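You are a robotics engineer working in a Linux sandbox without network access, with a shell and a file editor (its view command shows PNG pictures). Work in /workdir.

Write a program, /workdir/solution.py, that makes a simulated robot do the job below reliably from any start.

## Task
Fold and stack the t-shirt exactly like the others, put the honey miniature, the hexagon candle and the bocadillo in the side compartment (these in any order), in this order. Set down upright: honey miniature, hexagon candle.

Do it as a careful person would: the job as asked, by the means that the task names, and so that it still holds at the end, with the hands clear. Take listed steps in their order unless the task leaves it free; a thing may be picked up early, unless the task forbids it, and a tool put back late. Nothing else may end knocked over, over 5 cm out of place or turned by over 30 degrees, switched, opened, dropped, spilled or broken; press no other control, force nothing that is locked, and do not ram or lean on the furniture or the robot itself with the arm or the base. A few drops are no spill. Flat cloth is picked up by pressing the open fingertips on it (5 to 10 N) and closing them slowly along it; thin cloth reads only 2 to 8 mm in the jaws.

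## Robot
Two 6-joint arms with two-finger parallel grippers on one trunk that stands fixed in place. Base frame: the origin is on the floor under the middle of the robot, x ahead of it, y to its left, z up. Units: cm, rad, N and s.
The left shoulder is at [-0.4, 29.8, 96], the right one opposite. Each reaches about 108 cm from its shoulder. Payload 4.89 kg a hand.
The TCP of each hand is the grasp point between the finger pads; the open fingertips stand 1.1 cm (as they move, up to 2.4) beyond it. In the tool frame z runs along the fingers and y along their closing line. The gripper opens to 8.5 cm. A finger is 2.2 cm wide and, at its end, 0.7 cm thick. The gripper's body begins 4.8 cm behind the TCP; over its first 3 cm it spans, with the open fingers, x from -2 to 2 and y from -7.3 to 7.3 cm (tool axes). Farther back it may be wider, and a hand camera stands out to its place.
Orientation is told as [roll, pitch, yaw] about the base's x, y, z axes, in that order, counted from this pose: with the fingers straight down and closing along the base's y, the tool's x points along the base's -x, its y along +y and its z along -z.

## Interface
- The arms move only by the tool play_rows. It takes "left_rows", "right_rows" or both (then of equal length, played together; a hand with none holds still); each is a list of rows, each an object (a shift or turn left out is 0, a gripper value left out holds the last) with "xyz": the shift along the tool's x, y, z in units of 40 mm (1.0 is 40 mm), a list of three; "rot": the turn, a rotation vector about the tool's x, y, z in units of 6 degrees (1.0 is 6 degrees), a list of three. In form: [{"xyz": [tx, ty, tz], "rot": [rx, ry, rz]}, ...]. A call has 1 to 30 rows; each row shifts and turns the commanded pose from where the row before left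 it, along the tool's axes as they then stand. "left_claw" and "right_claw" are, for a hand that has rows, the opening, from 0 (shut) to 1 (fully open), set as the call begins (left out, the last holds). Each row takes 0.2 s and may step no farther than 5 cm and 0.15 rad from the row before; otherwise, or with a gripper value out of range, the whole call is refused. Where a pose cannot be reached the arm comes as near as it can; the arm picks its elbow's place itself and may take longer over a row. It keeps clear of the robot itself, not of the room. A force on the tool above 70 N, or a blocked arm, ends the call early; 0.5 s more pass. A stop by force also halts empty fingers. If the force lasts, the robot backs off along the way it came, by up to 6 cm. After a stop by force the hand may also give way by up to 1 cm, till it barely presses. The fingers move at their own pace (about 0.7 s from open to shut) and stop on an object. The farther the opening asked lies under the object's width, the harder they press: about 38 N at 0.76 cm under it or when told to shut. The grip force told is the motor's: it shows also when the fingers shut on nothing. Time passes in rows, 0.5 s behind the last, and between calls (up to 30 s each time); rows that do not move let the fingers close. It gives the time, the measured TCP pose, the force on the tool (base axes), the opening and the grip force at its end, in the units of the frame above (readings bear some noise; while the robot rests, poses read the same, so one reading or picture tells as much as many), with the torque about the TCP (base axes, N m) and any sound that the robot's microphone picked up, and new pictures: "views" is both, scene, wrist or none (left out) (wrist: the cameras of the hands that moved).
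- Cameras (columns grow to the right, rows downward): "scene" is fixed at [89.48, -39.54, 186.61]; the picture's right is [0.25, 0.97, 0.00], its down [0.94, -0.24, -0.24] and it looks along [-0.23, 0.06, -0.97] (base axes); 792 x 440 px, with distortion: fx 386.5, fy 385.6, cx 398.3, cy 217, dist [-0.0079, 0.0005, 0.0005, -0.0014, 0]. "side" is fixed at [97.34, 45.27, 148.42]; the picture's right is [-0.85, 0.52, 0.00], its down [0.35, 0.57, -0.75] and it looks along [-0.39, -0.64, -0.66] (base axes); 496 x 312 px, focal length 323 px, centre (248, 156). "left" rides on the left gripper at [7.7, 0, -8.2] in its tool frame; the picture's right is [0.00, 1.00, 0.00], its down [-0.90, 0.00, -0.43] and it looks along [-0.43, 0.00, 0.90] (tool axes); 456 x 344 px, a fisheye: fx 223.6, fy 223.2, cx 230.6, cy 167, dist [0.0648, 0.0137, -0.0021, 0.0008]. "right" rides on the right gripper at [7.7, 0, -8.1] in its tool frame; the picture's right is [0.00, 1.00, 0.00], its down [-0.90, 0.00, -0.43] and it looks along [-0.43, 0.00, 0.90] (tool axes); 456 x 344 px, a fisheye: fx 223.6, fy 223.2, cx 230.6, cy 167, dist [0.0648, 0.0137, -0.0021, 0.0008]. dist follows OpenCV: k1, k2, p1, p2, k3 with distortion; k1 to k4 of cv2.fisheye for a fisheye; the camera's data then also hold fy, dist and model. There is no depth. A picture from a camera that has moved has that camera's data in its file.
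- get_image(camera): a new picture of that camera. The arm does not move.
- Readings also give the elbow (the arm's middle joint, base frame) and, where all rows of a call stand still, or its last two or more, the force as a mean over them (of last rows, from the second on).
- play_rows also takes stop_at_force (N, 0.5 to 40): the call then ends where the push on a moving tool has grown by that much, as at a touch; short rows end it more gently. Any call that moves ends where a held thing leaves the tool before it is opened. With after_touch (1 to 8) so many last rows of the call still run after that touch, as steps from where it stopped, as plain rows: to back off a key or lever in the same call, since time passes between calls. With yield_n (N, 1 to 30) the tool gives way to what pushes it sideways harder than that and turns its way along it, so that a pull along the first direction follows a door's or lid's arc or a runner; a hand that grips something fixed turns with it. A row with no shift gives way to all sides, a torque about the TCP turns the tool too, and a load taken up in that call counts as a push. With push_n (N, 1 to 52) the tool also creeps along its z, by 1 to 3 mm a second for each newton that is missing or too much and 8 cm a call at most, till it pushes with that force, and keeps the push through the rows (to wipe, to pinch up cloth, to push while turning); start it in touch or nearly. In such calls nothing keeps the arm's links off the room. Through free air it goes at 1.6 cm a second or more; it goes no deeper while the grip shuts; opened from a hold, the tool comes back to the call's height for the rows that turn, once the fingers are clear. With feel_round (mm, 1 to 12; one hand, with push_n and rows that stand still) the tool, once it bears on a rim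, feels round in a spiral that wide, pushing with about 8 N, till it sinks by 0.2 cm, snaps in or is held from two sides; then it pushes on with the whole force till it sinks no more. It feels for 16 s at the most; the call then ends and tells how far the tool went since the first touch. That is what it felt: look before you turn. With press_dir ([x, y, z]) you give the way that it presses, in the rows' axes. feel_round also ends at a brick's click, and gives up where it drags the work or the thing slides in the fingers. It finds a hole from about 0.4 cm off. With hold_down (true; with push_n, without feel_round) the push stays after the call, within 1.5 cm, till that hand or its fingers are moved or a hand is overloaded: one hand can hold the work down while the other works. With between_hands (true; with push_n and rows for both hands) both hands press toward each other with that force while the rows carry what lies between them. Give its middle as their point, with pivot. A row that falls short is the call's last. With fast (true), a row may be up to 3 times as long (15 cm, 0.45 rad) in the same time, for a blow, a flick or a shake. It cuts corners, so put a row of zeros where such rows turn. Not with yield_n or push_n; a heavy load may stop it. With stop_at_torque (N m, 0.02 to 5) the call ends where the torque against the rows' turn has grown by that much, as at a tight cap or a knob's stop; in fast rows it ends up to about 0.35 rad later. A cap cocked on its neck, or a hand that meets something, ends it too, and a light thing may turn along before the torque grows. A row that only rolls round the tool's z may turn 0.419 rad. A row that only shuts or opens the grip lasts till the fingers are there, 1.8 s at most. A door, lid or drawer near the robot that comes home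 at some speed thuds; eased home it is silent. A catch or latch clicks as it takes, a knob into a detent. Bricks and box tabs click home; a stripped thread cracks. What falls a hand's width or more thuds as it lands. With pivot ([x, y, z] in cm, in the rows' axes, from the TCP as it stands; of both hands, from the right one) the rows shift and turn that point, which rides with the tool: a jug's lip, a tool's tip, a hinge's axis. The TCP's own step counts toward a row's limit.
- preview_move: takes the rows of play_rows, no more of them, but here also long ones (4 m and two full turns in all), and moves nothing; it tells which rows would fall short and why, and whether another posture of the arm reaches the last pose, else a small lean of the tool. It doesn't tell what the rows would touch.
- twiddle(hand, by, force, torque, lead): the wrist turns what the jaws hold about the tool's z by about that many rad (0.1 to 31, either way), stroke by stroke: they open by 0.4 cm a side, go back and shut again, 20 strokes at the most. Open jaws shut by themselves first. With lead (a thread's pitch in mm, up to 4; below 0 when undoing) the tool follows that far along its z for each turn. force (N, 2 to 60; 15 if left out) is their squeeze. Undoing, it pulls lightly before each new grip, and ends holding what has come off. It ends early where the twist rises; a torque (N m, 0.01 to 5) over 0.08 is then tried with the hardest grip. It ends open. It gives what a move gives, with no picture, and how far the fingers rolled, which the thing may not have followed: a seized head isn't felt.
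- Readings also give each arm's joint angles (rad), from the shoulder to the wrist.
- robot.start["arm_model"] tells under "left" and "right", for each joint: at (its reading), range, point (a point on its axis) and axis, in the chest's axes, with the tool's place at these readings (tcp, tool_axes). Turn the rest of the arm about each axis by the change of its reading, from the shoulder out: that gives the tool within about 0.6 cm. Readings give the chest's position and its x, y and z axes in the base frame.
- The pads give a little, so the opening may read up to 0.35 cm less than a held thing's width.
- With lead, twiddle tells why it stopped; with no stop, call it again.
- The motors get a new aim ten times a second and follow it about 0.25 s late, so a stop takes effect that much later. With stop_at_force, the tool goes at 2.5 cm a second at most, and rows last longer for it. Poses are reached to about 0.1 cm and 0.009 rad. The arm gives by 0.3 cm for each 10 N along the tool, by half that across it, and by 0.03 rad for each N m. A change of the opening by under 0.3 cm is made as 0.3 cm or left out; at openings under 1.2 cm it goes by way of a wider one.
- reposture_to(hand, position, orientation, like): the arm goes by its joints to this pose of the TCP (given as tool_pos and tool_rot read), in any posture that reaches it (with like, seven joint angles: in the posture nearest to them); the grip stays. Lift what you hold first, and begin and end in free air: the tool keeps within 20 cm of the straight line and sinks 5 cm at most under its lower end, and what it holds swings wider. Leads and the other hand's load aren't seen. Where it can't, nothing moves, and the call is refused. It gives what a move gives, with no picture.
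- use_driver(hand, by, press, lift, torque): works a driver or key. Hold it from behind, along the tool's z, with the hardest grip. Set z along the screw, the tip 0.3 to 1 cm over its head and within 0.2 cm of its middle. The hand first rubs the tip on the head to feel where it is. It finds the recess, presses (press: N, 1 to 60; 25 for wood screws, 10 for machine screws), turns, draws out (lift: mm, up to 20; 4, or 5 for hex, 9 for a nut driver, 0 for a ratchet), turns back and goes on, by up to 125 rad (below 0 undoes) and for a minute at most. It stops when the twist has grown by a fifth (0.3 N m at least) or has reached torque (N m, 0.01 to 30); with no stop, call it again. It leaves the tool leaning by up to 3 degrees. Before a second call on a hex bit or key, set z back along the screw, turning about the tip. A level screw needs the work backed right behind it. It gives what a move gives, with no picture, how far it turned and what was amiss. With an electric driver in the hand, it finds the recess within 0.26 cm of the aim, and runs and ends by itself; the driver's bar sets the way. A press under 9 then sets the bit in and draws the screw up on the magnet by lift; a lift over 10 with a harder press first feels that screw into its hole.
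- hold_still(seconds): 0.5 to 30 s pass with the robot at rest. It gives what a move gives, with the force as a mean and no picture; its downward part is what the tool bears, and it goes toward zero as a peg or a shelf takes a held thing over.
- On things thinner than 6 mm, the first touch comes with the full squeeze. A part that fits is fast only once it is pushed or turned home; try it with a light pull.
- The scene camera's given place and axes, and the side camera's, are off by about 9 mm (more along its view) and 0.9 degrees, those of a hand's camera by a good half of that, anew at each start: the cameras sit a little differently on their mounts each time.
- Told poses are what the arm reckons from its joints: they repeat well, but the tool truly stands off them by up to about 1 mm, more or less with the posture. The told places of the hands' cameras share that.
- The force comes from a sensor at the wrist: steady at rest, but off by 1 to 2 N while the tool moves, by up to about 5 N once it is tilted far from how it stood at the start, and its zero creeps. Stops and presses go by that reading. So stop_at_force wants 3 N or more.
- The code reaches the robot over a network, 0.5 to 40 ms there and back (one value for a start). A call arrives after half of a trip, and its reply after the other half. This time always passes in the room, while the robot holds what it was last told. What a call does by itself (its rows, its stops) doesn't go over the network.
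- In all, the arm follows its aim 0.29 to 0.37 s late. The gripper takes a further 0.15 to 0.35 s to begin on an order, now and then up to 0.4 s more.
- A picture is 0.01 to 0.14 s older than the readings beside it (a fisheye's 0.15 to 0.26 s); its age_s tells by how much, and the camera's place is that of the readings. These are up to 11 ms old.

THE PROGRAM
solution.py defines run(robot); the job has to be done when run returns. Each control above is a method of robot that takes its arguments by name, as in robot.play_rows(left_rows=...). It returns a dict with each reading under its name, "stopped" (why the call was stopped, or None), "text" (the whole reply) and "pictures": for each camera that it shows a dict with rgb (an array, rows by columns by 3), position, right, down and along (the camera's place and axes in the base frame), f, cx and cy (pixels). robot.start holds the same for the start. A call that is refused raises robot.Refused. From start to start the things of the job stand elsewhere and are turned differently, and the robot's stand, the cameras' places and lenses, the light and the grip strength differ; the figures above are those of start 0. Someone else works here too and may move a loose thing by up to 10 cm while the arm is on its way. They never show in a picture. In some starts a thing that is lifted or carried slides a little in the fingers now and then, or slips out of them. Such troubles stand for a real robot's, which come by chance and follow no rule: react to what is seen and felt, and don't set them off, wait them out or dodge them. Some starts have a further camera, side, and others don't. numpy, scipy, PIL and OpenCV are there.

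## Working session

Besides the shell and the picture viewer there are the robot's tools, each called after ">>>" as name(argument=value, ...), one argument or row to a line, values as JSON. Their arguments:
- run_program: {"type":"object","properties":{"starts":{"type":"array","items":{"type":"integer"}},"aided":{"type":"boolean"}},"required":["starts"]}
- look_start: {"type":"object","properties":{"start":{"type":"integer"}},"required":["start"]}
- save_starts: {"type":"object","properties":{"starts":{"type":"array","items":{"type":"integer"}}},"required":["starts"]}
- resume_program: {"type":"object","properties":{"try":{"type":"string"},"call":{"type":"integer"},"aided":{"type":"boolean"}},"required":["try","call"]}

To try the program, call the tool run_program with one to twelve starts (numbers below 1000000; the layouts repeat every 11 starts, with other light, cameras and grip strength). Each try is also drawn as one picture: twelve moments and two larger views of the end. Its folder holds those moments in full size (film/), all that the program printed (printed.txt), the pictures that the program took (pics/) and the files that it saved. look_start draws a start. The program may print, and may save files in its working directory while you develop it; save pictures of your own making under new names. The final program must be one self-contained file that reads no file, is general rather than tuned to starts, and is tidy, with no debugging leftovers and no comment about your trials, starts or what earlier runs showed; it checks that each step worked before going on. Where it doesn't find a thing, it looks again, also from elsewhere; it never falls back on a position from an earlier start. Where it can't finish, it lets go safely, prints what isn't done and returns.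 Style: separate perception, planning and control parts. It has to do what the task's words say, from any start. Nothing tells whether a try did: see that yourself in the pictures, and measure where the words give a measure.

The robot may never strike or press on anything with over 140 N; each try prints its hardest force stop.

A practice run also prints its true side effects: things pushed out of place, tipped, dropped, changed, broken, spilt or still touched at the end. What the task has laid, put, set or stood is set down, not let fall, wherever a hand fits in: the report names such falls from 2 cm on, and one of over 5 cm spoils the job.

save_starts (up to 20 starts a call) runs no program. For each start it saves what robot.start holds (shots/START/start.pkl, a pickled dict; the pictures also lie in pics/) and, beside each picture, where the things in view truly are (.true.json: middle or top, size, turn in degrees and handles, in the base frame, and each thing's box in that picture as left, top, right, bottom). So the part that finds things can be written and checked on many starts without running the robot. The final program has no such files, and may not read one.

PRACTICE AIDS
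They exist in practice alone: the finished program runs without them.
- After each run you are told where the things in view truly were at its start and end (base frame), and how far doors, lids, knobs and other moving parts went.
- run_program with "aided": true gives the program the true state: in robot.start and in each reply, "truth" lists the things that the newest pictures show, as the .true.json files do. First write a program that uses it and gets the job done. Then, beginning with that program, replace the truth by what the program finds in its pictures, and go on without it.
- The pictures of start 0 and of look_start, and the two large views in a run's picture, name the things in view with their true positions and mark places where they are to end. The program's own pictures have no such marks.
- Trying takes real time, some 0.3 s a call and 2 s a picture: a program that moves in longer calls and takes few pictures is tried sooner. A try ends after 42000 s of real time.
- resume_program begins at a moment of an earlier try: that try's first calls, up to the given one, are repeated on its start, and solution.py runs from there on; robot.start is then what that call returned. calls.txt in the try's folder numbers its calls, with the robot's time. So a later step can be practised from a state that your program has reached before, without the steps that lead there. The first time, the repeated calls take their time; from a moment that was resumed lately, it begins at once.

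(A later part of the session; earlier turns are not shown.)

```bash
cd /workdir; cat solution.py; cat dev/exp.py
```

```text
import sys, os, re
sys.path.insert(0, '/workdir/dev')
def run(robot):
    import exp
    m = re.search(r'start(\d+)', os.getcwd())
    exp.run(robot, int(m.group(1)) if m else 0)
from mot import *
from site2 import *
from scipy.ndimage import map_coordinates, binary_fill_holes, distance_transform_edt as edt
FAST = dict(step=11, turn=0.35, smooth=2); EASY = dict(step=7, turn=0.25, smooth=5.5)
def yellow(rgb):
    g = np.log(cv2.GaussianBlur(rgb.astype(np.float32), (0, 0), 0.8) + 12); return 2*g[..., 1] - g[..., 0] - g[..., 2]
def plan(cam, img, F, box, z, res):
    P = F(np.stack(np.meshgrid(np.arange(box[0], box[1], 1/res), np.arange(box[2], box[3], 1/res), indexing='ij'), -1))
    uv = cam.project(np.concatenate([P, np.full(P.shape[:2] + (1,), z)], -1)).astype(np.float32)
    return cv2.remap(img, uv[..., 0], uv[..., 1], cv2.INTER_LINEAR)
def edge(x): return np.interp(np.abs(x), [0, 2.5, 5.1, 7, 10, 15, 20, 24.5], [43.2, 43.25, 44, 42.6, 41.3, 39.1, 35.4, 31.5])
def fit_collar(cam, F, z, at0=(0, 42), sigma=4.):
    """F: expected shirt frame"""
    box = (-35, 35, 15, 65); res = 5; Y = plan(cam, yellow(cam.rgb), F, box, z, res); t = np.percentile(Y, 90) - .2
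    for _ in range(5): t = (np.median(Y[Y > t]) + np.percentile(Y[Y <= t], 70))/2
    m = binary_fill_holes(Y > t)
    sd = (edt(~m) - edt(m))/res; xs = np.r_[np.arange(-13, 22.1, 1.), np.arange(-7, 7.1, .5)]; T = np.c_[xs, edge(xs) - 42]; I = np.c_[xs, edge(xs) - 44][:27:3]
    def cost(q):
        c, s = np.cos(q[:, 2:]), np.sin(q[:, 2:]); at = lambda P: map_coordinates(sd, [(q[:, :1] + c*P[:, 0] - s*P[:, 1] - box[0])*res, (q[:, 1:2] + s*P[:, 0] + c*P[:, 1] - box[2])*res], order=1, mode='nearest')
        return np.minimum(np.abs(at(T)), 1.2).mean(1) + np.clip(at(I) + .5, 0, 3).mean(1) + 0.04*((q[:, 0] - at0[0])**2 + 0.4*(q[:, 1] - at0[1])**2)/sigma**2 + 0.4*q[:, 2]**2
    q = np.stack(np.meshgrid(np.arange(-12, 12.1, .5), np.arange(30, 54, .5), np.arange(-.6, .61, .04)), -1).reshape(-1, 3); q = q[cost(q).argmin()]
    q = q + np.stack(np.meshgrid(*[np.arange(-4, 5)*k for k in (.12, .12, .01)]), -1).reshape(-1, 3); c = cost(q); q = q[c.argmin()]
    o = F(q[:2]); ey = np.array([-np.sin(q[2]), np.cos(q[2])]) @ F.M; G = Frame(o - 42*ey, az(ey)); G.M[0] *= np.sign(G.M[0] @ F.M[0])
    return G, c.min(), q
def low(P, w): t = np.hypot(*P[4:]); return 1.1*np.sin(t) - retreat(w)*np.cos(t)
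def grip(h, xy, z, heading, w, lean=0., play=1.3):
    r = radial(h, xy); best = None
    for dv in np.arange(-play, play + .01, .1):
        yaw = r + wrap(heading + dv - r)
        for t in np.arange(-.6, .61, .1):
            c = dv**2 + 2*(t - lean)**2
            if best and c >= best[0]: continue
            P = pose(xy, z, yaw, t); P[2] += low(P, w); a, b = arm(h, P), arm(h, P + UP*4)
            if min(a[0], b[0]) > 1 and abs(a[1]) < 2.8: best = c, P
    return best[1] if best else reach_pose(h, xy, z, r)
class X(Bot):
    TZ = 74.4
    def both(s, w, n=1): return s.play(left_rows=[{}]*n, right_rows=[{}]*n, left_claw=w/8.5, right_claw=w/8.5)
    def park(s, h): return pose(BASE[h][:2] + 50*hd(0.15*SIDE[h] - (0.35 if h == 'right' else 0)), 112, 0)
    def view(s, tag, c, F, h='right', z=112, **k):
        a = radial(h, c); r = min(np.linalg.norm(c - BASE[h][:2]) - 8, 74); o = OTHER[h]
        s.go({h: pose(BASE[h][:2] + r*hd(a), z, a), o: pose(c + 42*unit(BASE[o][:2] + [30, 20*SIDE[o]] - c), 105, radial(o, c), .3)}, left_claw=1, right_claw=1, **FAST)
        s.go({h: s.cmd[h]}); return s.pic(h, tag, frame=(F.o, F.a), **k)
    def pinch2(s, way, w, high=12, need=4.):
        claws = {h + '_claw': w/8.5 for h in way}
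        s.go({h: P + UP*high for h, P in way.items()}, {h: P + UP*2 for h, P in way.items()}, **claws, **FAST); f0 = {h: s.force(h)[2] for h in way}; s.go(way)
        for i in range(3):
            f = {h: s.force(h)[2] - f0[h] for h in way}; s.say('   press', {h: (round(s.at(h)[2] - low(s.cmd[h], w), 2), round(f[h], 1)) for h in way})
            if min(f.values()) > need - 1: break
            s.go({h: s.cmd[h] - UP*np.clip((need + 2 - f[h])*.05, 0, .3) for h in way})
        s.play(**{h + '_rows': [{}] for h in way}, **{h + '_claw': 0 for h in way}); s.log('  shut')
    def stretch(s, most, by=1.2, limit=1.3):
        e = np.r_[unit(s.cmd['left'][:3] - s.cmd['right'][:3]), 0, 0, 0]; f0 = s.force('right') - s.force('left'); n = 0
        while n < most:
            s.go({h: s.cmd[h] + e*SIDE[h]*by/2 for h in HANDS}); n += by; f = (s.force('right') - s.force('left') - f0) @ e[:3]/2
            s.say('   stretch', round(s.span(), 1), round(f, 2))
            if f > limit: break
    def span(s): return np.linalg.norm(s.cmd['left'][:3] - s.cmd['right'][:3])
    def others(s, tag):
        s.pic('scene', tag)
        if 'side' in s.r.start['pictures']: s.pic('side', tag)
    def where(s, tag, F, z):
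        k = s.shirt(); s.say('  ==', tag, *np.c_[F.local(k), k[:, 2] - z], 'top', round(s.truth['yellow t-shirt']['top_z'] - z, 1)); return k

def gifts(b, T, d):
    h = 'right'; comp = b.truth['side compartment']; bc = d['board'].mean(0); b.move('left', pose((35, 62), 112, .3), **FAST)
    def look(tag):
        a = radial(h, bc); b.move(h, pose(bc - 3*hd(a), 102, a), claw=8.5, **FAST); b.go({h: b.cmd[h]}); b.pic(h, tag, frame=(bc - 22*T.M[1], T.a))
    look('gifts'); along = np.radians(b.truth['gift board']['yaw']); cx = T.local(np.array(comp['top']))
    names = sorted(('honey miniature', 'hexagon candle', 'bocadillo'), key=lambda n: -T.local(np.array(b.truth[n]['centre']))[0])
    for name, y in zip(names, (-8.3, 0, 8.3)):
      for attempt in range(2):
        t = b.truth[name]; b.say(t); c = np.array(t['centre']); H = t['size'][2]; yaw = np.radians(t['yaw']); foot = t['foot_top_z'][0]
        if t['tilt'] > 20: break
        if name[0] == 'b': head, w = yaw, 3.4
        elif name[1] == 'e': head, w = along + wrap(6*(yaw - along))/6, 3.6
        else: head, w = along, 4.2
        r = radial(h, c); head = r + wrap(2*(head - r))/2; up = max(0.4, H - 3.4)
        P = pose(c, foot + up - retreat(w), head); b.move(h, P + UP*12, P + UP*4, P, claw=w + 2.5, **FAST); b.claw(h, w - .45); b.say('   grip', b.width(h), b.last['right_grip_force'])
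        xy = T(cx + [0, y]); r = radial(h, xy); Q = pose(xy, 75.1 + up - retreat(w), r + wrap(2*(T.a - r))/2); M = Q + UP*3.9; M[:2] = T(cx + [0, 18]); P[2] = M[2]
        if not b.move(h, P, M, Q + UP*3.9, Q + UP*0.8, step=4, turn=.3, smooth=2):
            b.log('  slip', [h]); b.move(h, b.cmd[h] + UP*10, claw=8.5); look('slip'); continue
        b.move(h, Q - UP*0.6, step=.3, stop_at_force=3); b.say('   down', round(b.at(h)[2] - Q[2], 2))
        b.claw(h, w + 1.2); b.move(h, Q + UP*12, step=8); break
    xy = T(cx); a = radial(h, xy); b.move(h, pose(xy - 3*hd(a), 108, a), claw=8.5, **FAST); b.pic(h, 'end', frame=(T((0, -22)), T.a))

H = dict(tilt=5, xs=13.5, ws=3.5, sg=-1, off=4, lean=.6, over=1.5, wa=3.5, hem=9.5, twist=0, uo=1.2, p2=-8.3)
V = [dict(H), dict(H, xs=15), dict(H, xs=11.5), dict(H, sg=1, off=2), dict(H, lean=.2, wa=3, tilt=0), dict(H, wa=4.5, over=3, tilt=10), dict(H, xs=14.5, hem=8.5, uo=2.5, lean=.8),
     dict(H, xs=12.5, wa=2.5, over=0, tilt=0), dict(H, xs=8.5, twist=1.6), dict(H, xs=8.5, twist=2.6), dict(H, xs=9.5, twist=2.2, tilt=10), dict(H)]
STARTS = [1, 3, 4, 5, 6, 9, 12, 14, 15, 16, 17, 0]

def run(robot, s):
    b = X(robot); v = V[STARTS.index(s)]; b.say(v); k = b.shirt(); TZ = b.TZ; top = 79.2
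    d = pickle.load(open('/workdir/dev/layouts.pkl', 'rb'))[s % 11]; G = min(diag_site(d, v['tilt']), key=lambda t: t[0]*(1.2 if t[1].face > 0 else 1))[1]; phi = np.radians(38.7 - v['tilt'])
    cen = np.array(b.truth['yellow t-shirt']['centre'][:2]); hp = d['hamper'].mean(0)
    b.view('pile', hp, Frame(hp, 3.93)); pile = b.truth['folded yellow t-shirt']
    T = Frame(pile['centre'], np.radians(pile['yaw']) + np.pi/2)
    if (d['board'].mean(0) - T.o) @ T.M[1] < 0: T = Frame(T.o, T.a + np.pi)
    b.say('face', G.face, 'pile', T.o, np.degrees(T.a))
    try: fold(b, v, d, G, phi, T, cen, TZ, top)
    except Stop as e: b.say('STOP', e); b.both(6); b.go({h: b.cmd[h] + UP*max(0, 105 - b.cmd[h][2]) for h in HANDS})
    gifts(b, T, d); b.log('end')
class Stop(Exception): pass
def fold(b, v, d, G, phi, T, cen, TZ, top):
    TV = Frame(T((0, -22)), T.a)
    S = pose([76, -27], 140, .3, 1.05, radial('right', (76, -27))); aL = radial('left', S)*1.1; h = 'right'
    a = radial(h, cen); b.go({'left': pose(S[:2] - 40*hd(aL), 104, aL, 1.05), h: pose(BASE[h][:2] + 74*hd(a), 112, a)}, **FAST); b.pic(h, 'heap', frame=(cen - 22*hd(a), a)); k = b.shirt()
    for i in range(3):
        A = grip(h, k[3, :2] + unit(cen - k[3, :2])*(0.7*i), TZ, radial(h, k[3]), 4, play=.4); b.pinch2({h: A}, 4, 14, 3)
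        if b.width(h) > 0.05: break
    b.move(h, A + UP*20, S, **EASY); b.log('hung'); z = 91.5
    for attempt in range(3):
        for da in (.25, -.45):
            P = pose(S[:2] - 19*hd(aL + da), z, aL + da, 1.05); b.go({'left': P}, {'left': P, 'n': 2}, left_claw=1, **FAST); b.pic('left', 'hang'); k = b.shirt(); b.say('  hang', *k); z = k[1, 2] + .5
        off = k[2, :2] - k[1, :2]; a = max(aL + np.arange(-.5, .51, .1), key=lambda a: (off @ hd(a) > 3.5)*3 + abs(off @ hd(a + np.pi/2)) + off @ hd(a) - abs(a - aL))
        P = pose(k[1, :2] + hd(a)*(2.5 + .5*attempt), k[1, 2] + 0.4, a, 1.05)
        b.move('left', P - np.r_[hd(a)*11, 0, 0, 0, 0], P - np.r_[hd(a)*4, 0, 0, 0, 0], {0: P}[0], claw=6.5, step=5, turn=.3, smooth=3); b.claw('left', 0); b.log('air grasp')
        if b.width('left') > .08: break
        b.move('left', P - np.r_[hd(a)*14, 0, 0, 0, 0], claw=8.5)
    # diagonal
    def hold(h, xy, z, t): a = radial(h, xy) - SIDE[h]*0.5; return pose(xy, z, a, t)
    (R, L) = turned([(-23, 33), (15, 2)], phi); y1 = (R[1] + L[1])/2; c, sn = np.cos(np.radians(v['tilt'])), np.sin(np.radians(v['tilt'])); xm = (R[0] + L[0])/2
    m0 = (b.cmd['left'][:3] + b.cmd['right'][:3])/2; m1 = np.r_[G((xm, y1 + 25)), 110]; ways = []
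    for u, ang in ((.3, -50), (.65, -20), (1, v['tilt'])):
        e = np.r_[G.M[0]*np.cos(np.radians(ang)), np.sin(np.radians(ang))]; m = m0 + (m1 - m0)*u
        ways.append({h: hold(h, m + SIDE[h]*e*22, (m + SIDE[h]*e*22)[2], .9) for h in HANDS})
    b.go(*ways, **EASY); b.log('level'); b.stretch(10, 1.5); b.others('diag'); b.where('diag', G, TZ); half = b.span()/2 - .3
    two = lambda y, z, t: {h: hold(h, G((xm + SIDE[h]*half*c, y + (R[1] - y1)*-SIDE[h]*(z < 8))), TZ + max(z + SIDE[h]*half*sn, 6.5 if h == 'left' else 3), t) for h in HANDS}
    b.go(two(y1 + 26, 27, .75), two(y1 + 4, 9, .6), two(y1, 3, .55), step=3.5, smooth=2); b.log('laid'); b.both(4)
    b.go({h: b.cmd[h] - np.r_[axes(b.cmd[h])[:, 2]*5, 0, 0, 0] + UP*9 for h in HANDS}, step=8)
    F = Frame(G.o, az(turned((0, 1), phi) @ G.M)); F.M[0] *= G.face
    cam = b.view('laid', F((0, 36)), F); k = b.where('laid', F, TZ); q0 = fit_collar(cam, F, 74.8)[2]; F, c, q = fit_collar(cam, F, 74.8, F.local(k[4]) - [0, .7], 1.); b.say('collar', round(c, 2), q[:2], round(q[2], 2), 'free', q0[:2], 'hem0', F.local(k[0]))
    pickle.dump((F.o, F.a), open('fit.pk', 'wb'))
    # shoulders
    xs, w = v['xs'], v['ws']; ye = float(edge(xs)); ideal = {h: az(-SIDE[h]*F.M[0]) for h in HANDS}; deep = 2.4
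    if min(outside(d['hamper'], F((sg*xs, ye - deep))) for sg in (1, -1)) < 2.2: raise Stop('hamper')
    way = {h: grip(h, F((SIDE[h]*xs, ye - deep + w/2)), TZ + .05, ideal[h], w, .1) for h in HANDS}; dev = {h: wrap(way[h][3] - ideal[h]) for h in HANDS}; b.say('dev', dev)
    b.pinch2(way, w); Lh = ye - deep + .8; half = xs
    if not all(.1 < b.width(h) < .9 for h in HANDS): raise Stop('shoulders')
    x0 = 0 if v['twist'] else v['sg']*(v['off'] - 9.45)
    def sh(y, z, lean=0., tw=0.):
        out = {}
        for h in HANDS:
            xy = T((x0 + SIDE[h]*(half - tw*.35), y)); r = radial(h, xy); yaw = r + wrap(az(-SIDE[h]*T.M[0]) + dev[h]*.7 - r) + SIDE[h]*tw
            out[h] = np.r_[xy, top + z, yaw, -SIDE[h]*T.M[0]*(.25 + (.2 if tw else max(0, z - 15)/50)) - T.M[1]*lean]
        return out
    b.go({h: b.cmd[h] + UP*22 + np.r_[-F.M[1]*8, 0, 0, 0, 0] for h in HANDS}, sh(4, Lh + 11), sh(v['hem'], Lh + 5), **EASY); b.log('over pile')
    b.stretch(3, 1., .9); half = b.span()/2 - .2; tw = v['twist']
    if tw: b.go(sh(v['hem'], Lh + 5, 0, tw), turn=.2, step=5.1, smooth=3); b.go({'left': b.cmd['left'], 'n': 4})
    b.others('sh'); b.pic('left', 'sh'); b.pic('right', 'sh'); k = b.where('sh', T, top)
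    fold_y = (10.7 + v['hem'] - 41)/2; up = Lh - (v['hem'] - fold_y) - .8; yend = 10.7 - (44 - Lh) + .6
    b.go(sh(v['hem'], Lh + .5, 0, tw), sh(fold_y - v['uo'], up, 0, tw), step=3.2, smooth=1.5); b.others('u'); b.pic('left', 'u', frame=(TV.o, TV.a)); b.where('u', T, top)
    b.go(sh(fold_y + up*.5, up*.68, v['lean']*.5, tw), sh(yend - 2, 4, v['lean'], tw*.7), sh(yend, 1.6 + bool(tw), v['lean'], tw*.4), step=2.6, turn=.25 if tw else .14, smooth=1.5); b.log('half laid'); b.both(2.5)
    b.go({h: b.cmd[h] + np.r_[T.M[1]*2.5, 1.5, 0, 0, 0] for h in HANDS}, {h: b.cmd[h] + np.r_[T.M[1]*4, 12, 0, 0, 0] for h in HANDS}, step=6)
    b.view('half', T((x0, 0)), TV); b.where('half', T, top); b.say([T.local(np.array(c)) for c in b.truth['yellow t-shirt']['corners']])
    if tw: return b.others('done')
    # line A
    sg, w = v['sg'], v['wa']; ys = {'right': 5.8, 'left': v['p2']}
    way = {h: grip(h, T((sg*v['off'], ys[h])), top + .2, T.a + (h == 'right')*np.pi, w, .4, .3) for h in HANDS}
    b.pinch2(way, w, need=5); ys = {'right': ys['right'] + .3, 'left': ys['left'] - .5}
    def za(u, z, lean=0.): return {h: np.r_[T((sg*u, ys[h])), top + z, way[h][3], way[h][4:] - sg*T.M[0]*lean] for h in HANDS}
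    top_len = 18.9 - w/2 + .5
    b.go(za(v['off'] - 3, 12), za(3, 33), za(5, 33), step=4.5, smooth=4); b.log('line A'); b.others('a'); b.where('a', T, top)
    b.go(za(5, top_len + 14.5), za(-9.45 - v['over'], top_len), step=3.2, smooth=1.5); b.others('z')
    uend = 9.45 - w/2
    b.go(za(-9.45 + top_len*.5, top_len*.7, v['lean']*.5), za(uend - 2, 4.6, v['lean']), za(uend, 2.2, v['lean']), step=2.6, smooth=1.5); b.log('z laid'); b.both(2.5)
    b.go({h: b.cmd[h] + np.r_[sg*T.M[0]*2*v['lean'], 2.5, 0, 0, 0] for h in HANDS}, {h: b.cmd[h] + np.r_[sg*T.M[0]*4*v['lean'], 12, 0, 0, 0] for h in HANDS}, step=6)
    b.view('done', T.o, TV); b.where('done', T, top); b.say([T.local(np.array(c)) for c in b.truth['yellow t-shirt']['corners']]); b.others('done')
```

```bash
cd /workdir; cat dev/mot.py dev/geo.py dev/site2.py dev/site_.py
```

```text
"""Pose = [x, y, z, yaw, lean_x, lean_y] of the shut fingertips."""
import numpy as np, time, pickle, os
from scipy.spatial.transform import Rotation as Rot
from geo import *
np.set_printoptions(precision=1, suppress=True, linewidth=200)
HANDS = ('left', 'right'); OTHER = {'left': 'right', 'right': 'left'}
BASE = {'left': np.array([6., 42., 96.]), 'right': np.array([6., -42., 96.])}
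SIDE = {'left': 1, 'right': -1}
R0 = np.diag([-1., 1., -1.]); UP = np.array([0, 0, 1., 0, 0, 0]); TIP = 2.45
def unit(v):
    v = np.asarray(v, float); return v/np.linalg.norm(v)
def hd(a): return np.array([np.cos(a), np.sin(a)])
def az(v): return np.arctan2(v[1], v[0])
def wrap(a): return (a + np.pi) % (2*np.pi) - np.pi
def pose(xy, z, yaw, tilt=0., toward=None): return np.r_[xy[:2], z, yaw, tilt*hd(yaw if toward is None else toward)]
def axes(P): return Rot.from_rotvec([P[5], -P[4], 0]).as_matrix() @ Rot.from_euler('z', P[3]).as_matrix() @ R0
def tcp(P):
    R = axes(P); return P[:3] - R[:, 2]*TIP, R
def from_tcp(p, rpy, near):
    R = Rot.from_euler('xyz', rpy).as_matrix() @ R0; z = R[:, 2]
    lean = z[:2]/max(np.hypot(*z[:2]), 1e-9)*np.arccos(np.clip(-z[2], -1, 1))
    Q = Rot.from_rotvec([-lean[1], lean[0], 0]).as_matrix() @ R @ R0
    return np.r_[p + z*TIP, near + wrap(np.arctan2(Q[1, 0], Q[0, 0]) - near), lean]
def retreat(w): return 1.35*(w/8.5)**2.4
def arm(h, P):
    """slack of reach (cm), wrist roll (rad), height of wrist 1"""
    p, R = tcp(P); z = R[:, 2]; c = p - 24.2*z - BASE[h]; rho = max(np.hypot(*c[:2]), 14)
    a = az(c) + SIDE[h]*np.arcsin(13.3/rho); n = np.r_[-np.sin(a), np.cos(a), 0]
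    out = unit(np.cross(z, n)); w = c - 10*out + SIDE[h]*13.3*n
    return 81.6 - np.linalg.norm(w), np.arctan2(R[:, 1] @ out, -R[:, 0] @ out), w[2] + 96
def radial(h, xy): return az(np.asarray(xy)[:2] - BASE[h][:2])
def grip_pose(h, xy, z, closing, yaw=None, most=0.62):
    """fingertips level, closing along heading `closing`; least lean that reaches"""
    r = radial(h, xy)
    if yaw is None: yaw = r + wrap(2*(closing + np.pi/2 - r))/2
    sg = np.sign(np.cos(yaw - r))
    for t in np.arange(0, most + .01, most/7):
        P = pose(xy, z, yaw, t*sg)
        if min(arm(h, P)[0], arm(h, P + UP*4)[0]) > 1.0: break
    return P
def reach_pose(h, xy, z, yaw, most=0.62):
    for t in np.arange(0, most + .01, most/7):
        P = pose(xy, z, yaw, t, radial(h, xy))
        if arm(h, P)[0] > 1.0: break
    return P
def within_reach(h, P, need=0.7):
    """the same fingertip place, with as much more outward lean as reaching it takes"""
    out = np.r_[0, 0, 0, 0, hd(radial(h, P))]; lo, hi = 0., max(0, 1.15 + (P[2] - 96)/100 - P[4:] @ out[4:])
    if arm(h, P)[0] >= need: return P
    for _ in range(9):
        t = (lo + hi)/2
        lo, hi = (lo, t) if arm(h, P + out*t)[0] >= need else (t, hi)
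    return P + out*hi

class Bot:
    def __init__(s, robot):
        s.r = robot; s.last = robot.start; s.t0 = time.time(); s.f = open('log.txt', 'a'); s.calls = 0; s.truth = {}; s.npic = 0
        s.cmd = {h: np.zeros(6) for h in HANDS}; s.sync(); s.note_truth(robot.start)
    def note_truth(s, r):
        for t in r.get('truth') or []:
            if t['name'].startswith('folded') and t['centre'][2] < 77: continue
            s.truth[t['name']] = t
    def say(s, *a): print(*a, file=s.f, flush=True)
    def at(s, h): return from_tcp(np.array(s.last[h+'_tool_pos']), s.last[h+'_tool_rot'], s.cmd[h][3])
    def force(s, h): return np.array(s.last[h+'_force'])
    def width(s, h): return s.last[h+'_width']
    def sync(s, hands=HANDS):
        for h in hands: s.cmd[h] = s.at(h)
    def log(s, tag='', hands=HANDS):
        L = s.last
        s.say(f"#{s.calls} [{L['clock']:.1f}s r{time.time()-s.t0:.0f}] {tag}", *[f"{h[0].upper()}{s.at(h)[:2]} z{s.at(h)[2]:.2f} F{s.force(h)} w{s.width(h)}" for h in hands], L.get('stopped') or '')
    def play(s, **k):
        s.last = s.r.play_rows(**k); s.calls += 1
        short = [l for l in s.last['text'].split('\n') if 'out of reach' in l or 'short' in l or 'would meet' in l]
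        if short: s.say('   !!', short[0][:200])
        if s.last['stopped'] and 'stop_at_force' not in k: s.say('   !!', s.last['stopped'])
        if s.last['stopped'] or short or 'push_n' in k: s.sync([h for h in HANDS if h+'_rows' in k])
        return not (s.last['stopped'] or short)
    def plan(s, ways, step, turn, smooth):
        hands = [h for h in HANDS if any(h in w for w in ways)]; W = {h: [s.cmd[h]] for h in hands}; T = [0.]; raw = dict(s.cmd)
        for w in ways:
            to = {h: np.array(w.get(h, raw[h]), float) for h in hands}
            m = 1 + int(max(np.linalg.norm((to[h] - raw[h])*[1, 1, 1, 10, 10, 10]) for h in hands)/3)
            for u in np.arange(1, m + 1)/m:
                n = w.get('n', 1e-6)/m
                for h in hands:
                    a = W[h][-1]; b = within_reach(h, raw[h] + (to[h] - raw[h])*u); W[h].append(b)
                    n = max(n, (np.linalg.norm(b[:3] - a[:3]) + TIP*np.linalg.norm(b[4:] - a[4:]))/step, (abs(b[3] - a[3]) + np.linalg.norm(b[4:] - a[4:]))/turn)
                T.append(T[-1] + n)
            raw.update(to)
        N = int(np.ceil(T[-1])); t = np.arange(N + 1)*T[-1]/N; out = {}
        for h in hands:
            X = np.stack([np.interp(t, T, np.array(W[h])[:, i]) for i in range(6)], 1)
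            if smooth > 1:
                k = np.ones(int(np.ceil(smooth))); k[[0, -1]] -= (len(k) - smooth)/2; k /= k.sum(); m = len(k) - 1
                X = np.vstack([X[:1]]*m + [X] + [X[-1:]]*m); X = np.stack([np.convolve(X[:, i], k, 'valid') for i in range(6)], 1)
            out[h] = X[1:]
        return out
    def go(s, *ways, step=4.8, turn=0.14, smooth=1, **k):
        if step > 5 or turn > 0.15: k['fast'] = True
        paths = s.plan(ways, step, turn, smooth); n = len(next(iter(paths.values())))
        for i in range(0, n, 30):
            rows = {}
            for h, X in paths.items():
                p, R = tcp(s.cmd[h]); out = []
                for P in X[i:i+30]:
                    q, Q = tcp(P)
                    out.append({'xyz': list(R.T @ (q - p)/4), 'rot': list(Rot.from_matrix(R.T @ Q).as_rotvec()/np.radians(6))}); p, R = q, Q
                s.cmd[h] = P; rows[h+'_rows'] = out
            if not s.play(**rows, **k): return False
        return True
    def move(s, h, *poses, claw=None, **k):
        if claw is not None: k[h+'_claw'] = claw/8.5
        return s.go(*[{h: P} for P in poses], **k)
    def claw(s, h, w, n=1): return s.play(**{h+'_rows': [{}]*n, h+'_claw': w/8.5})
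    def pic(s, c, tag=None, **extra):
        r = s.r.get_image(camera=c); p = r['pictures'][c]; s.calls += 1; s.note_truth(r)
        if tag:
            pickle.dump({'pic': p, 'truth': r.get('truth'), 'state': {k: v for k, v in r.items() if k not in ('pictures', 'text')}, **extra}, open(f'{s.npic:02d}{tag}_{c}.pkl', 'wb')); s.npic += 1
        return Cam(p)
    def shirt(s):
        t = s.truth['yellow t-shirt']; return np.vstack([t['own_corners'], t['neck']])
import numpy as np, cv2
from scipy.spatial.transform import Rotation as Rot

class Cam:
    def __init__(s, p):
        s.rgb = p.get('rgb'); s.pos = np.array(p['position'], float)
        s.R = np.array([p['right'], p['down'], p['along']], float)
        s.fx = p['f']; s.fy = p.get('fy', p['f']); s.cx = p['cx']; s.cy = p['cy']
        s.model = p.get('model', 'pin'); s.dist = np.array(p.get('dist', [0]*5), float)
    def project(s, P):
        P = np.asarray(P, float)
        q = (P - s.pos) @ s.R.T
        if s.model == 'fisheye':
            r = np.hypot(q[..., 0], q[..., 1]) + 1e-9
            t = np.arctan2(r, q[..., 2]); k = s.dist; t2 = t*t
            td = t*(1 + t2*(k[0] + t2*(k[1] + t2*(k[2] + t2*k[3]))))
            x, y = q[..., 0]/r*td, q[..., 1]/r*td
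        else:
            z = np.maximum(q[..., 2], 1e-3)
            x, y = q[..., 0]/z, q[..., 1]/z
            k1, k2, p1, p2, k3 = s.dist; r2 = np.minimum(x*x + y*y, 4)
            g = 1 + r2*(k1 + r2*(k2 + r2*k3))
            x, y = x*g + 2*p1*x*y + p2*(r2 + 2*x*x), y*g + p1*(r2 + 2*y*y) + 2*p2*x*y
        return np.stack([s.fx*x + s.cx, s.fy*y + s.cy], -1)
    def rays(s, uv):
        uv = np.asarray(uv, float)
        x = (uv[..., 0] - s.cx)/s.fx; y = (uv[..., 1] - s.cy)/s.fy
        if s.model == 'fisheye':
            td = np.hypot(x, y) + 1e-9; t = td.copy(); k = s.dist
            for _ in range(8):
                t2 = t*t
                t = t - (t*(1 + t2*(k[0] + t2*(k[1] + t2*(k[2] + t2*k[3])))) - td)/(1 + t2*(3*k[0] + t2*(5*k[1] + t2*(7*k[2] + 9*t2*k[3]))))
            d = np.stack([x/td*np.sin(t), y/td*np.sin(t), np.cos(t)], -1)
        else:
            k1, k2, p1, p2, k3 = s.dist; a, b = x.copy(), y.copy()
            for _ in range(5):
                r2 = a*a + b*b; g = 1 + r2*(k1 + r2*(k2 + r2*k3))
                a, b = (x - 2*p1*a*b - p2*(r2 + 2*a*a))/g, (y - p1*(r2 + 2*b*b) - 2*p2*a*b)/g
            d = np.stack([a, b, np.ones_like(a)], -1); d /= np.linalg.norm(d, axis=-1, keepdims=True)
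        return d @ s.R
    def on_plane(s, uv, z):
        d = s.rays(uv)
        return s.pos + d*((z - s.pos[2])/d[..., 2])[..., None]

def ortho(cam, x0, x1, y0, y1, z, res):
    """robot at the bottom, +x up, +y left"""
    xs = np.arange(x1, x0, -res); ys = np.arange(y1, y0, -res)
    X, Y = np.meshgrid(xs, ys, indexing='ij')
    uv = cam.project(np.stack([X, Y, np.full_like(X, z)], -1)).astype(np.float32)
    return cv2.remap(cam.rgb, uv[..., 0], uv[..., 1], cv2.INTER_CUBIC)
from site_ import *
from scipy.ndimage import map_coordinates
def turned(p, phi):
    """shirt coordinates -> hanging coordinates (y along gravity)"""
    return np.asarray(p, float) @ np.array([[np.cos(phi), np.sin(phi)], [-np.sin(phi), np.cos(phi)]])
def diag_site(d, tilt=5):
    phi = np.radians(38.7 - tilt); T = lambda *p: [tuple(turned(q, phi)) for q in p]
    (R, L), pin = T((-23, 33), (15, 2)), T((-12, 39), (12, 39))
    bare = T((-14, 38), (14, 38), (-5, 44), (5, 44), (-11, 42), (11, 42), (-11, 34), (11, 34), (0, 38))
    cloth = T((-24, 32), (24, 31), (20, 35), (-20, 35), (16, 22), (15, 2), (5, 9), (-5, 17), (-15, 25))
    G = np.stack(np.meshgrid(np.arange(0, 160, 1.), np.arange(-130, 130, 1.), indexing='ij'), -1)
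    field = {k: outside(d[k], G) for k in ('table', 'hamper', 'board')}; best = []
    for face in (1, -1):
        X, Y, A = np.meshgrid(np.arange(25, 105, 1.5), np.arange(-80, 60, 1.5), np.radians(np.arange(-75, 76, 5) + 90 + 90*face), indexing='ij')
        c = np.stack([X, Y], -1).reshape(-1, 2); A = A.ravel(); keep = (outside(d['table'], c) < 0) & (outside(d['hamper'], c) > 0); c, A = c[keep], A[keep]
        ey = np.c_[np.cos(A), np.sin(A)]; ex = np.c_[ey[:, 1], -ey[:, 0]]*face; pv = T((0, 41))[0]
        W = lambda p: c + (p[0] - pv[0])*ex + (p[1] - pv[1])*ey
        at = lambda k, p: map_coordinates(field[k], (W(p) + [0, 130]).T, order=1, mode='nearest')
        m = [np.minimum(-at('table', p) - 1, at('hamper', p) - 1.5) for p in bare] + [at('board', p) - 3 for p in bare + cloth] + [3 - at('table', p) for p in cloth]
        m += [r - np.linalg.norm(W(p) - BASE[h][:2], axis=1) for h, p, r in [('right', R, 103), ('right', (R[0], R[1] + 26), 107), ('left', (L[0], R[1] + 26), 107), ('left', L, 103), ('right', pin[0], 100), ('left', pin[1], 100)]]
        m += [np.linalg.norm(W(p) - BASE[h][:2], axis=1) - 38 for h, p in [('right', R), ('right', (R[0], R[1] + 26)), ('left', (L[0], R[1] + 26)), ('left', L)]]
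        m = np.array(m); cost = np.exp(-np.clip(m, -30, 30)/2.).sum(0); i = cost.argmin()
        F = Frame(W((0, 0))[i], A[i]); F.M[0] *= face; F.face = face; best.append((cost[i], F, m[:, i].min(), int(m[:, i].argmin())))
    return best
if __name__ == '__main__':
    import cv2; from mont import *
    ims = []
    for L, d in pickle.load(open('layouts.pkl', 'rb')).items():
        f = lambda p: (np.array(p)[..., :2] - d['o']) @ d['A'].T; g = lambda p: np.round(np.stack([(f(p)[..., 0] + 12)*3.2, (90 - f(p)[..., 1])*3.2], -1)).astype(int)
        im = np.full((310, 440, 3), 255, np.uint8); cv2.polylines(im, [g(d['table'])], True, (0, 0, 0), 2)
        for k in ('hamper', 'board'): cv2.fillPoly(im, [g(d[k])], (60, 100, 160))
        for h, c in (('left', (0, 160, 0)), ('right', (200, 0, 0))): cv2.circle(im, tuple(g(BASE[h])), int(103*3.2), c, 1)
        txt = f'{L}:'
        for (c, F, m, i), col in zip(diag_site(d), ((0, 0, 255), (255, 0, 255))):
            P = turned([[15, 2], [16, 25], [21, 25], [24.5, 32], [15, 40], [5, 44], [0, 42.5], [-5, 44], [-15, 40], [-24.5, 32]], np.radians(33.7)); cv2.polylines(im, [g(F(P))], True, col, 2)
            txt += f' {m:.1f}/{np.degrees(F.a):.0f}/c{i}/{c:.2f}'
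        ims.append(label(im, txt))
    cv2.imwrite('../v/a.png', grid(ims, 4))
from mot import *
def outside(poly, p):
    """signed distance of points to a convex polygon, >0 outside"""
    e = np.roll(poly, -1, 0) - poly; L = np.linalg.norm(e, axis=1); t = e/L[:, None]; n = np.c_[t[:, 1], -t[:, 0]]
    n *= np.sign(((poly - poly.mean(0))*n).sum(1))[:, None]
    d = p @ n.T - (poly*n).sum(1); s = p @ t.T - (poly*t).sum(1); far = np.hypot(d, s - np.clip(s, 0, L)).min(-1)
    return np.where(d.max(-1) > 0, far, -far)
class Frame:
    """x toward the right of someone at the hem, y from hem to collar"""
    def __init__(s, o, a): s.o = np.array(o[:2], float); s.a = a; s.M = np.array([hd(a - np.pi/2), hd(a)])
    def __call__(s, p): return s.o + np.asarray(p, float) @ s.M
    def local(s, p): return (np.asarray(p)[..., :2] - s.o) @ s.M.T
def both(pts): return [(sg*x, y) for x, y in pts for sg in (1, -1)]
def search(d, bare, cloth, reach, headings, pivot, over=(), soft=2.0, bias=None):
    from scipy.ndimage import map_coordinates
    G = np.stack(np.meshgrid(np.arange(0, 160, 1.), np.arange(-130, 130, 1.), indexing='ij'), -1)
    field = {k: outside(d[k], G) for k in ('table', 'hamper', 'board')}
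    X, Y, A = np.meshgrid(np.arange(25, 105, 1.5), np.arange(-80, 60, 1.5), np.radians(headings), indexing='ij')
    c = np.stack([X, Y], -1).reshape(-1, 2); A = A.ravel(); keep = (outside(d['table'], c) < 0) & (outside(d['hamper'], c) > 0); c, A = c[keep], A[keep]
    ey = np.c_[np.cos(A), np.sin(A)]; ex = np.c_[ey[:, 1], -ey[:, 0]]
    W = lambda p: c + (p[0] - pivot[0])*ex + (p[1] - pivot[1])*ey
    at = lambda k, p: map_coordinates(field[k], (W(p) + [0, 130]).T, order=1, mode='nearest')
    m = [np.minimum(-at('table', p) - 1, at('hamper', p) - 1.5) for p in bare] + [at('board', p) - 3 for p in list(bare) + list(cloth)] + [4 - at('table', p) for p in cloth]
    m += [at('board', p) for p in over] + [r - np.linalg.norm(W(p) - BASE[h][:2], axis=1) for h, p, r in reach]
    m = np.array(m); cost = np.exp(-np.clip(m, -30, 30)/soft).sum(0); i = cost.argmin()
    return Frame(W((0, 0))[i], A[i]), m[:, i].min(), int(m[:, i].argmin())
def collar_site(d, headings=np.arange(120, 281, 5)):
    R = [(h, (SIDE[h]*x, y), r) for h in HANDS for x, y, r in [(22, 16, 106), (22, 42, 105), (22, 33, 103.5), (13.5, 39, 101)]]
    return search(d, both([(15, 40), (6, 44), (0, 45), (14, 36), (7, 37)]), both([(24, 32), (21, 25), (16, 15), (8, 15), (16, 22), (8, 25), (20, 38)]), R, headings, (0, 40), both([(23, 42)]))
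def half_site(d, sg):
    R = [(h, (SIDE[h]*x, y), r) for h in HANDS for x, y, r in [(13.5, 40, 103), (13.5, 21, 105)]] + [('left', (sg*9.5, 23), 101), ('right', (sg*9.5, 41), 101)]
    return search(d, [(sg*x, y) for x in (6, 13) for y in (20, 28, 36, 44)], both([(24, 32), (21, 24), (16, 21), (16, 44), (8, 44), (8, 21), (0, 44), (20, 38)]), R, np.arange(170, 281, 5), (sg*9.5, 32))
if __name__ == '__main__':
    import cv2; from mont import *
    ims = []
    for L, d in pickle.load(open('layouts.pkl', 'rb')).items():
        f = lambda p: (np.array(p)[..., :2] - d['o']) @ d['A'].T; g = lambda p: np.round(np.stack([(f(p)[..., 0] + 12)*3.2, (90 - f(p)[..., 1])*3.2], -1)).astype(int)
        im = np.full((310, 440, 3), 255, np.uint8); cv2.polylines(im, [g(d['table'])], True, (0, 0, 0), 2)
        for k in ('hamper', 'board'): cv2.fillPoly(im, [g(d[k])], (60, 100, 160))
        for h, c in (('left', (0, 160, 0)), ('right', (200, 0, 0))): cv2.circle(im, tuple(g(BASE[h])), int(103*3.2), c, 1)
        txt = f'{L}:'
        for (F, m, i), y0, col in ((collar_site(d), 15, (0, 0, 255)), (half_site(d, 1), 21.5, (0, 200, 200)), (half_site(d, -1), 21.5, (255, 0, 255))):
            half = np.array([[15.5, y0], [16, 25], [21, 25], [24.5, 32], [15, 40], [6, 44], [0, 42]]); cv2.polylines(im, [g(F(np.vstack([half, half[::-1]*[-1, 1]])))], True, col, 2)
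            txt += f' {m:.1f}/{np.degrees(F.a):.0f}/c{i}'
        ims.append(label(im, txt))
    cv2.imwrite('../v/a.png', grid(ims, 4))
```

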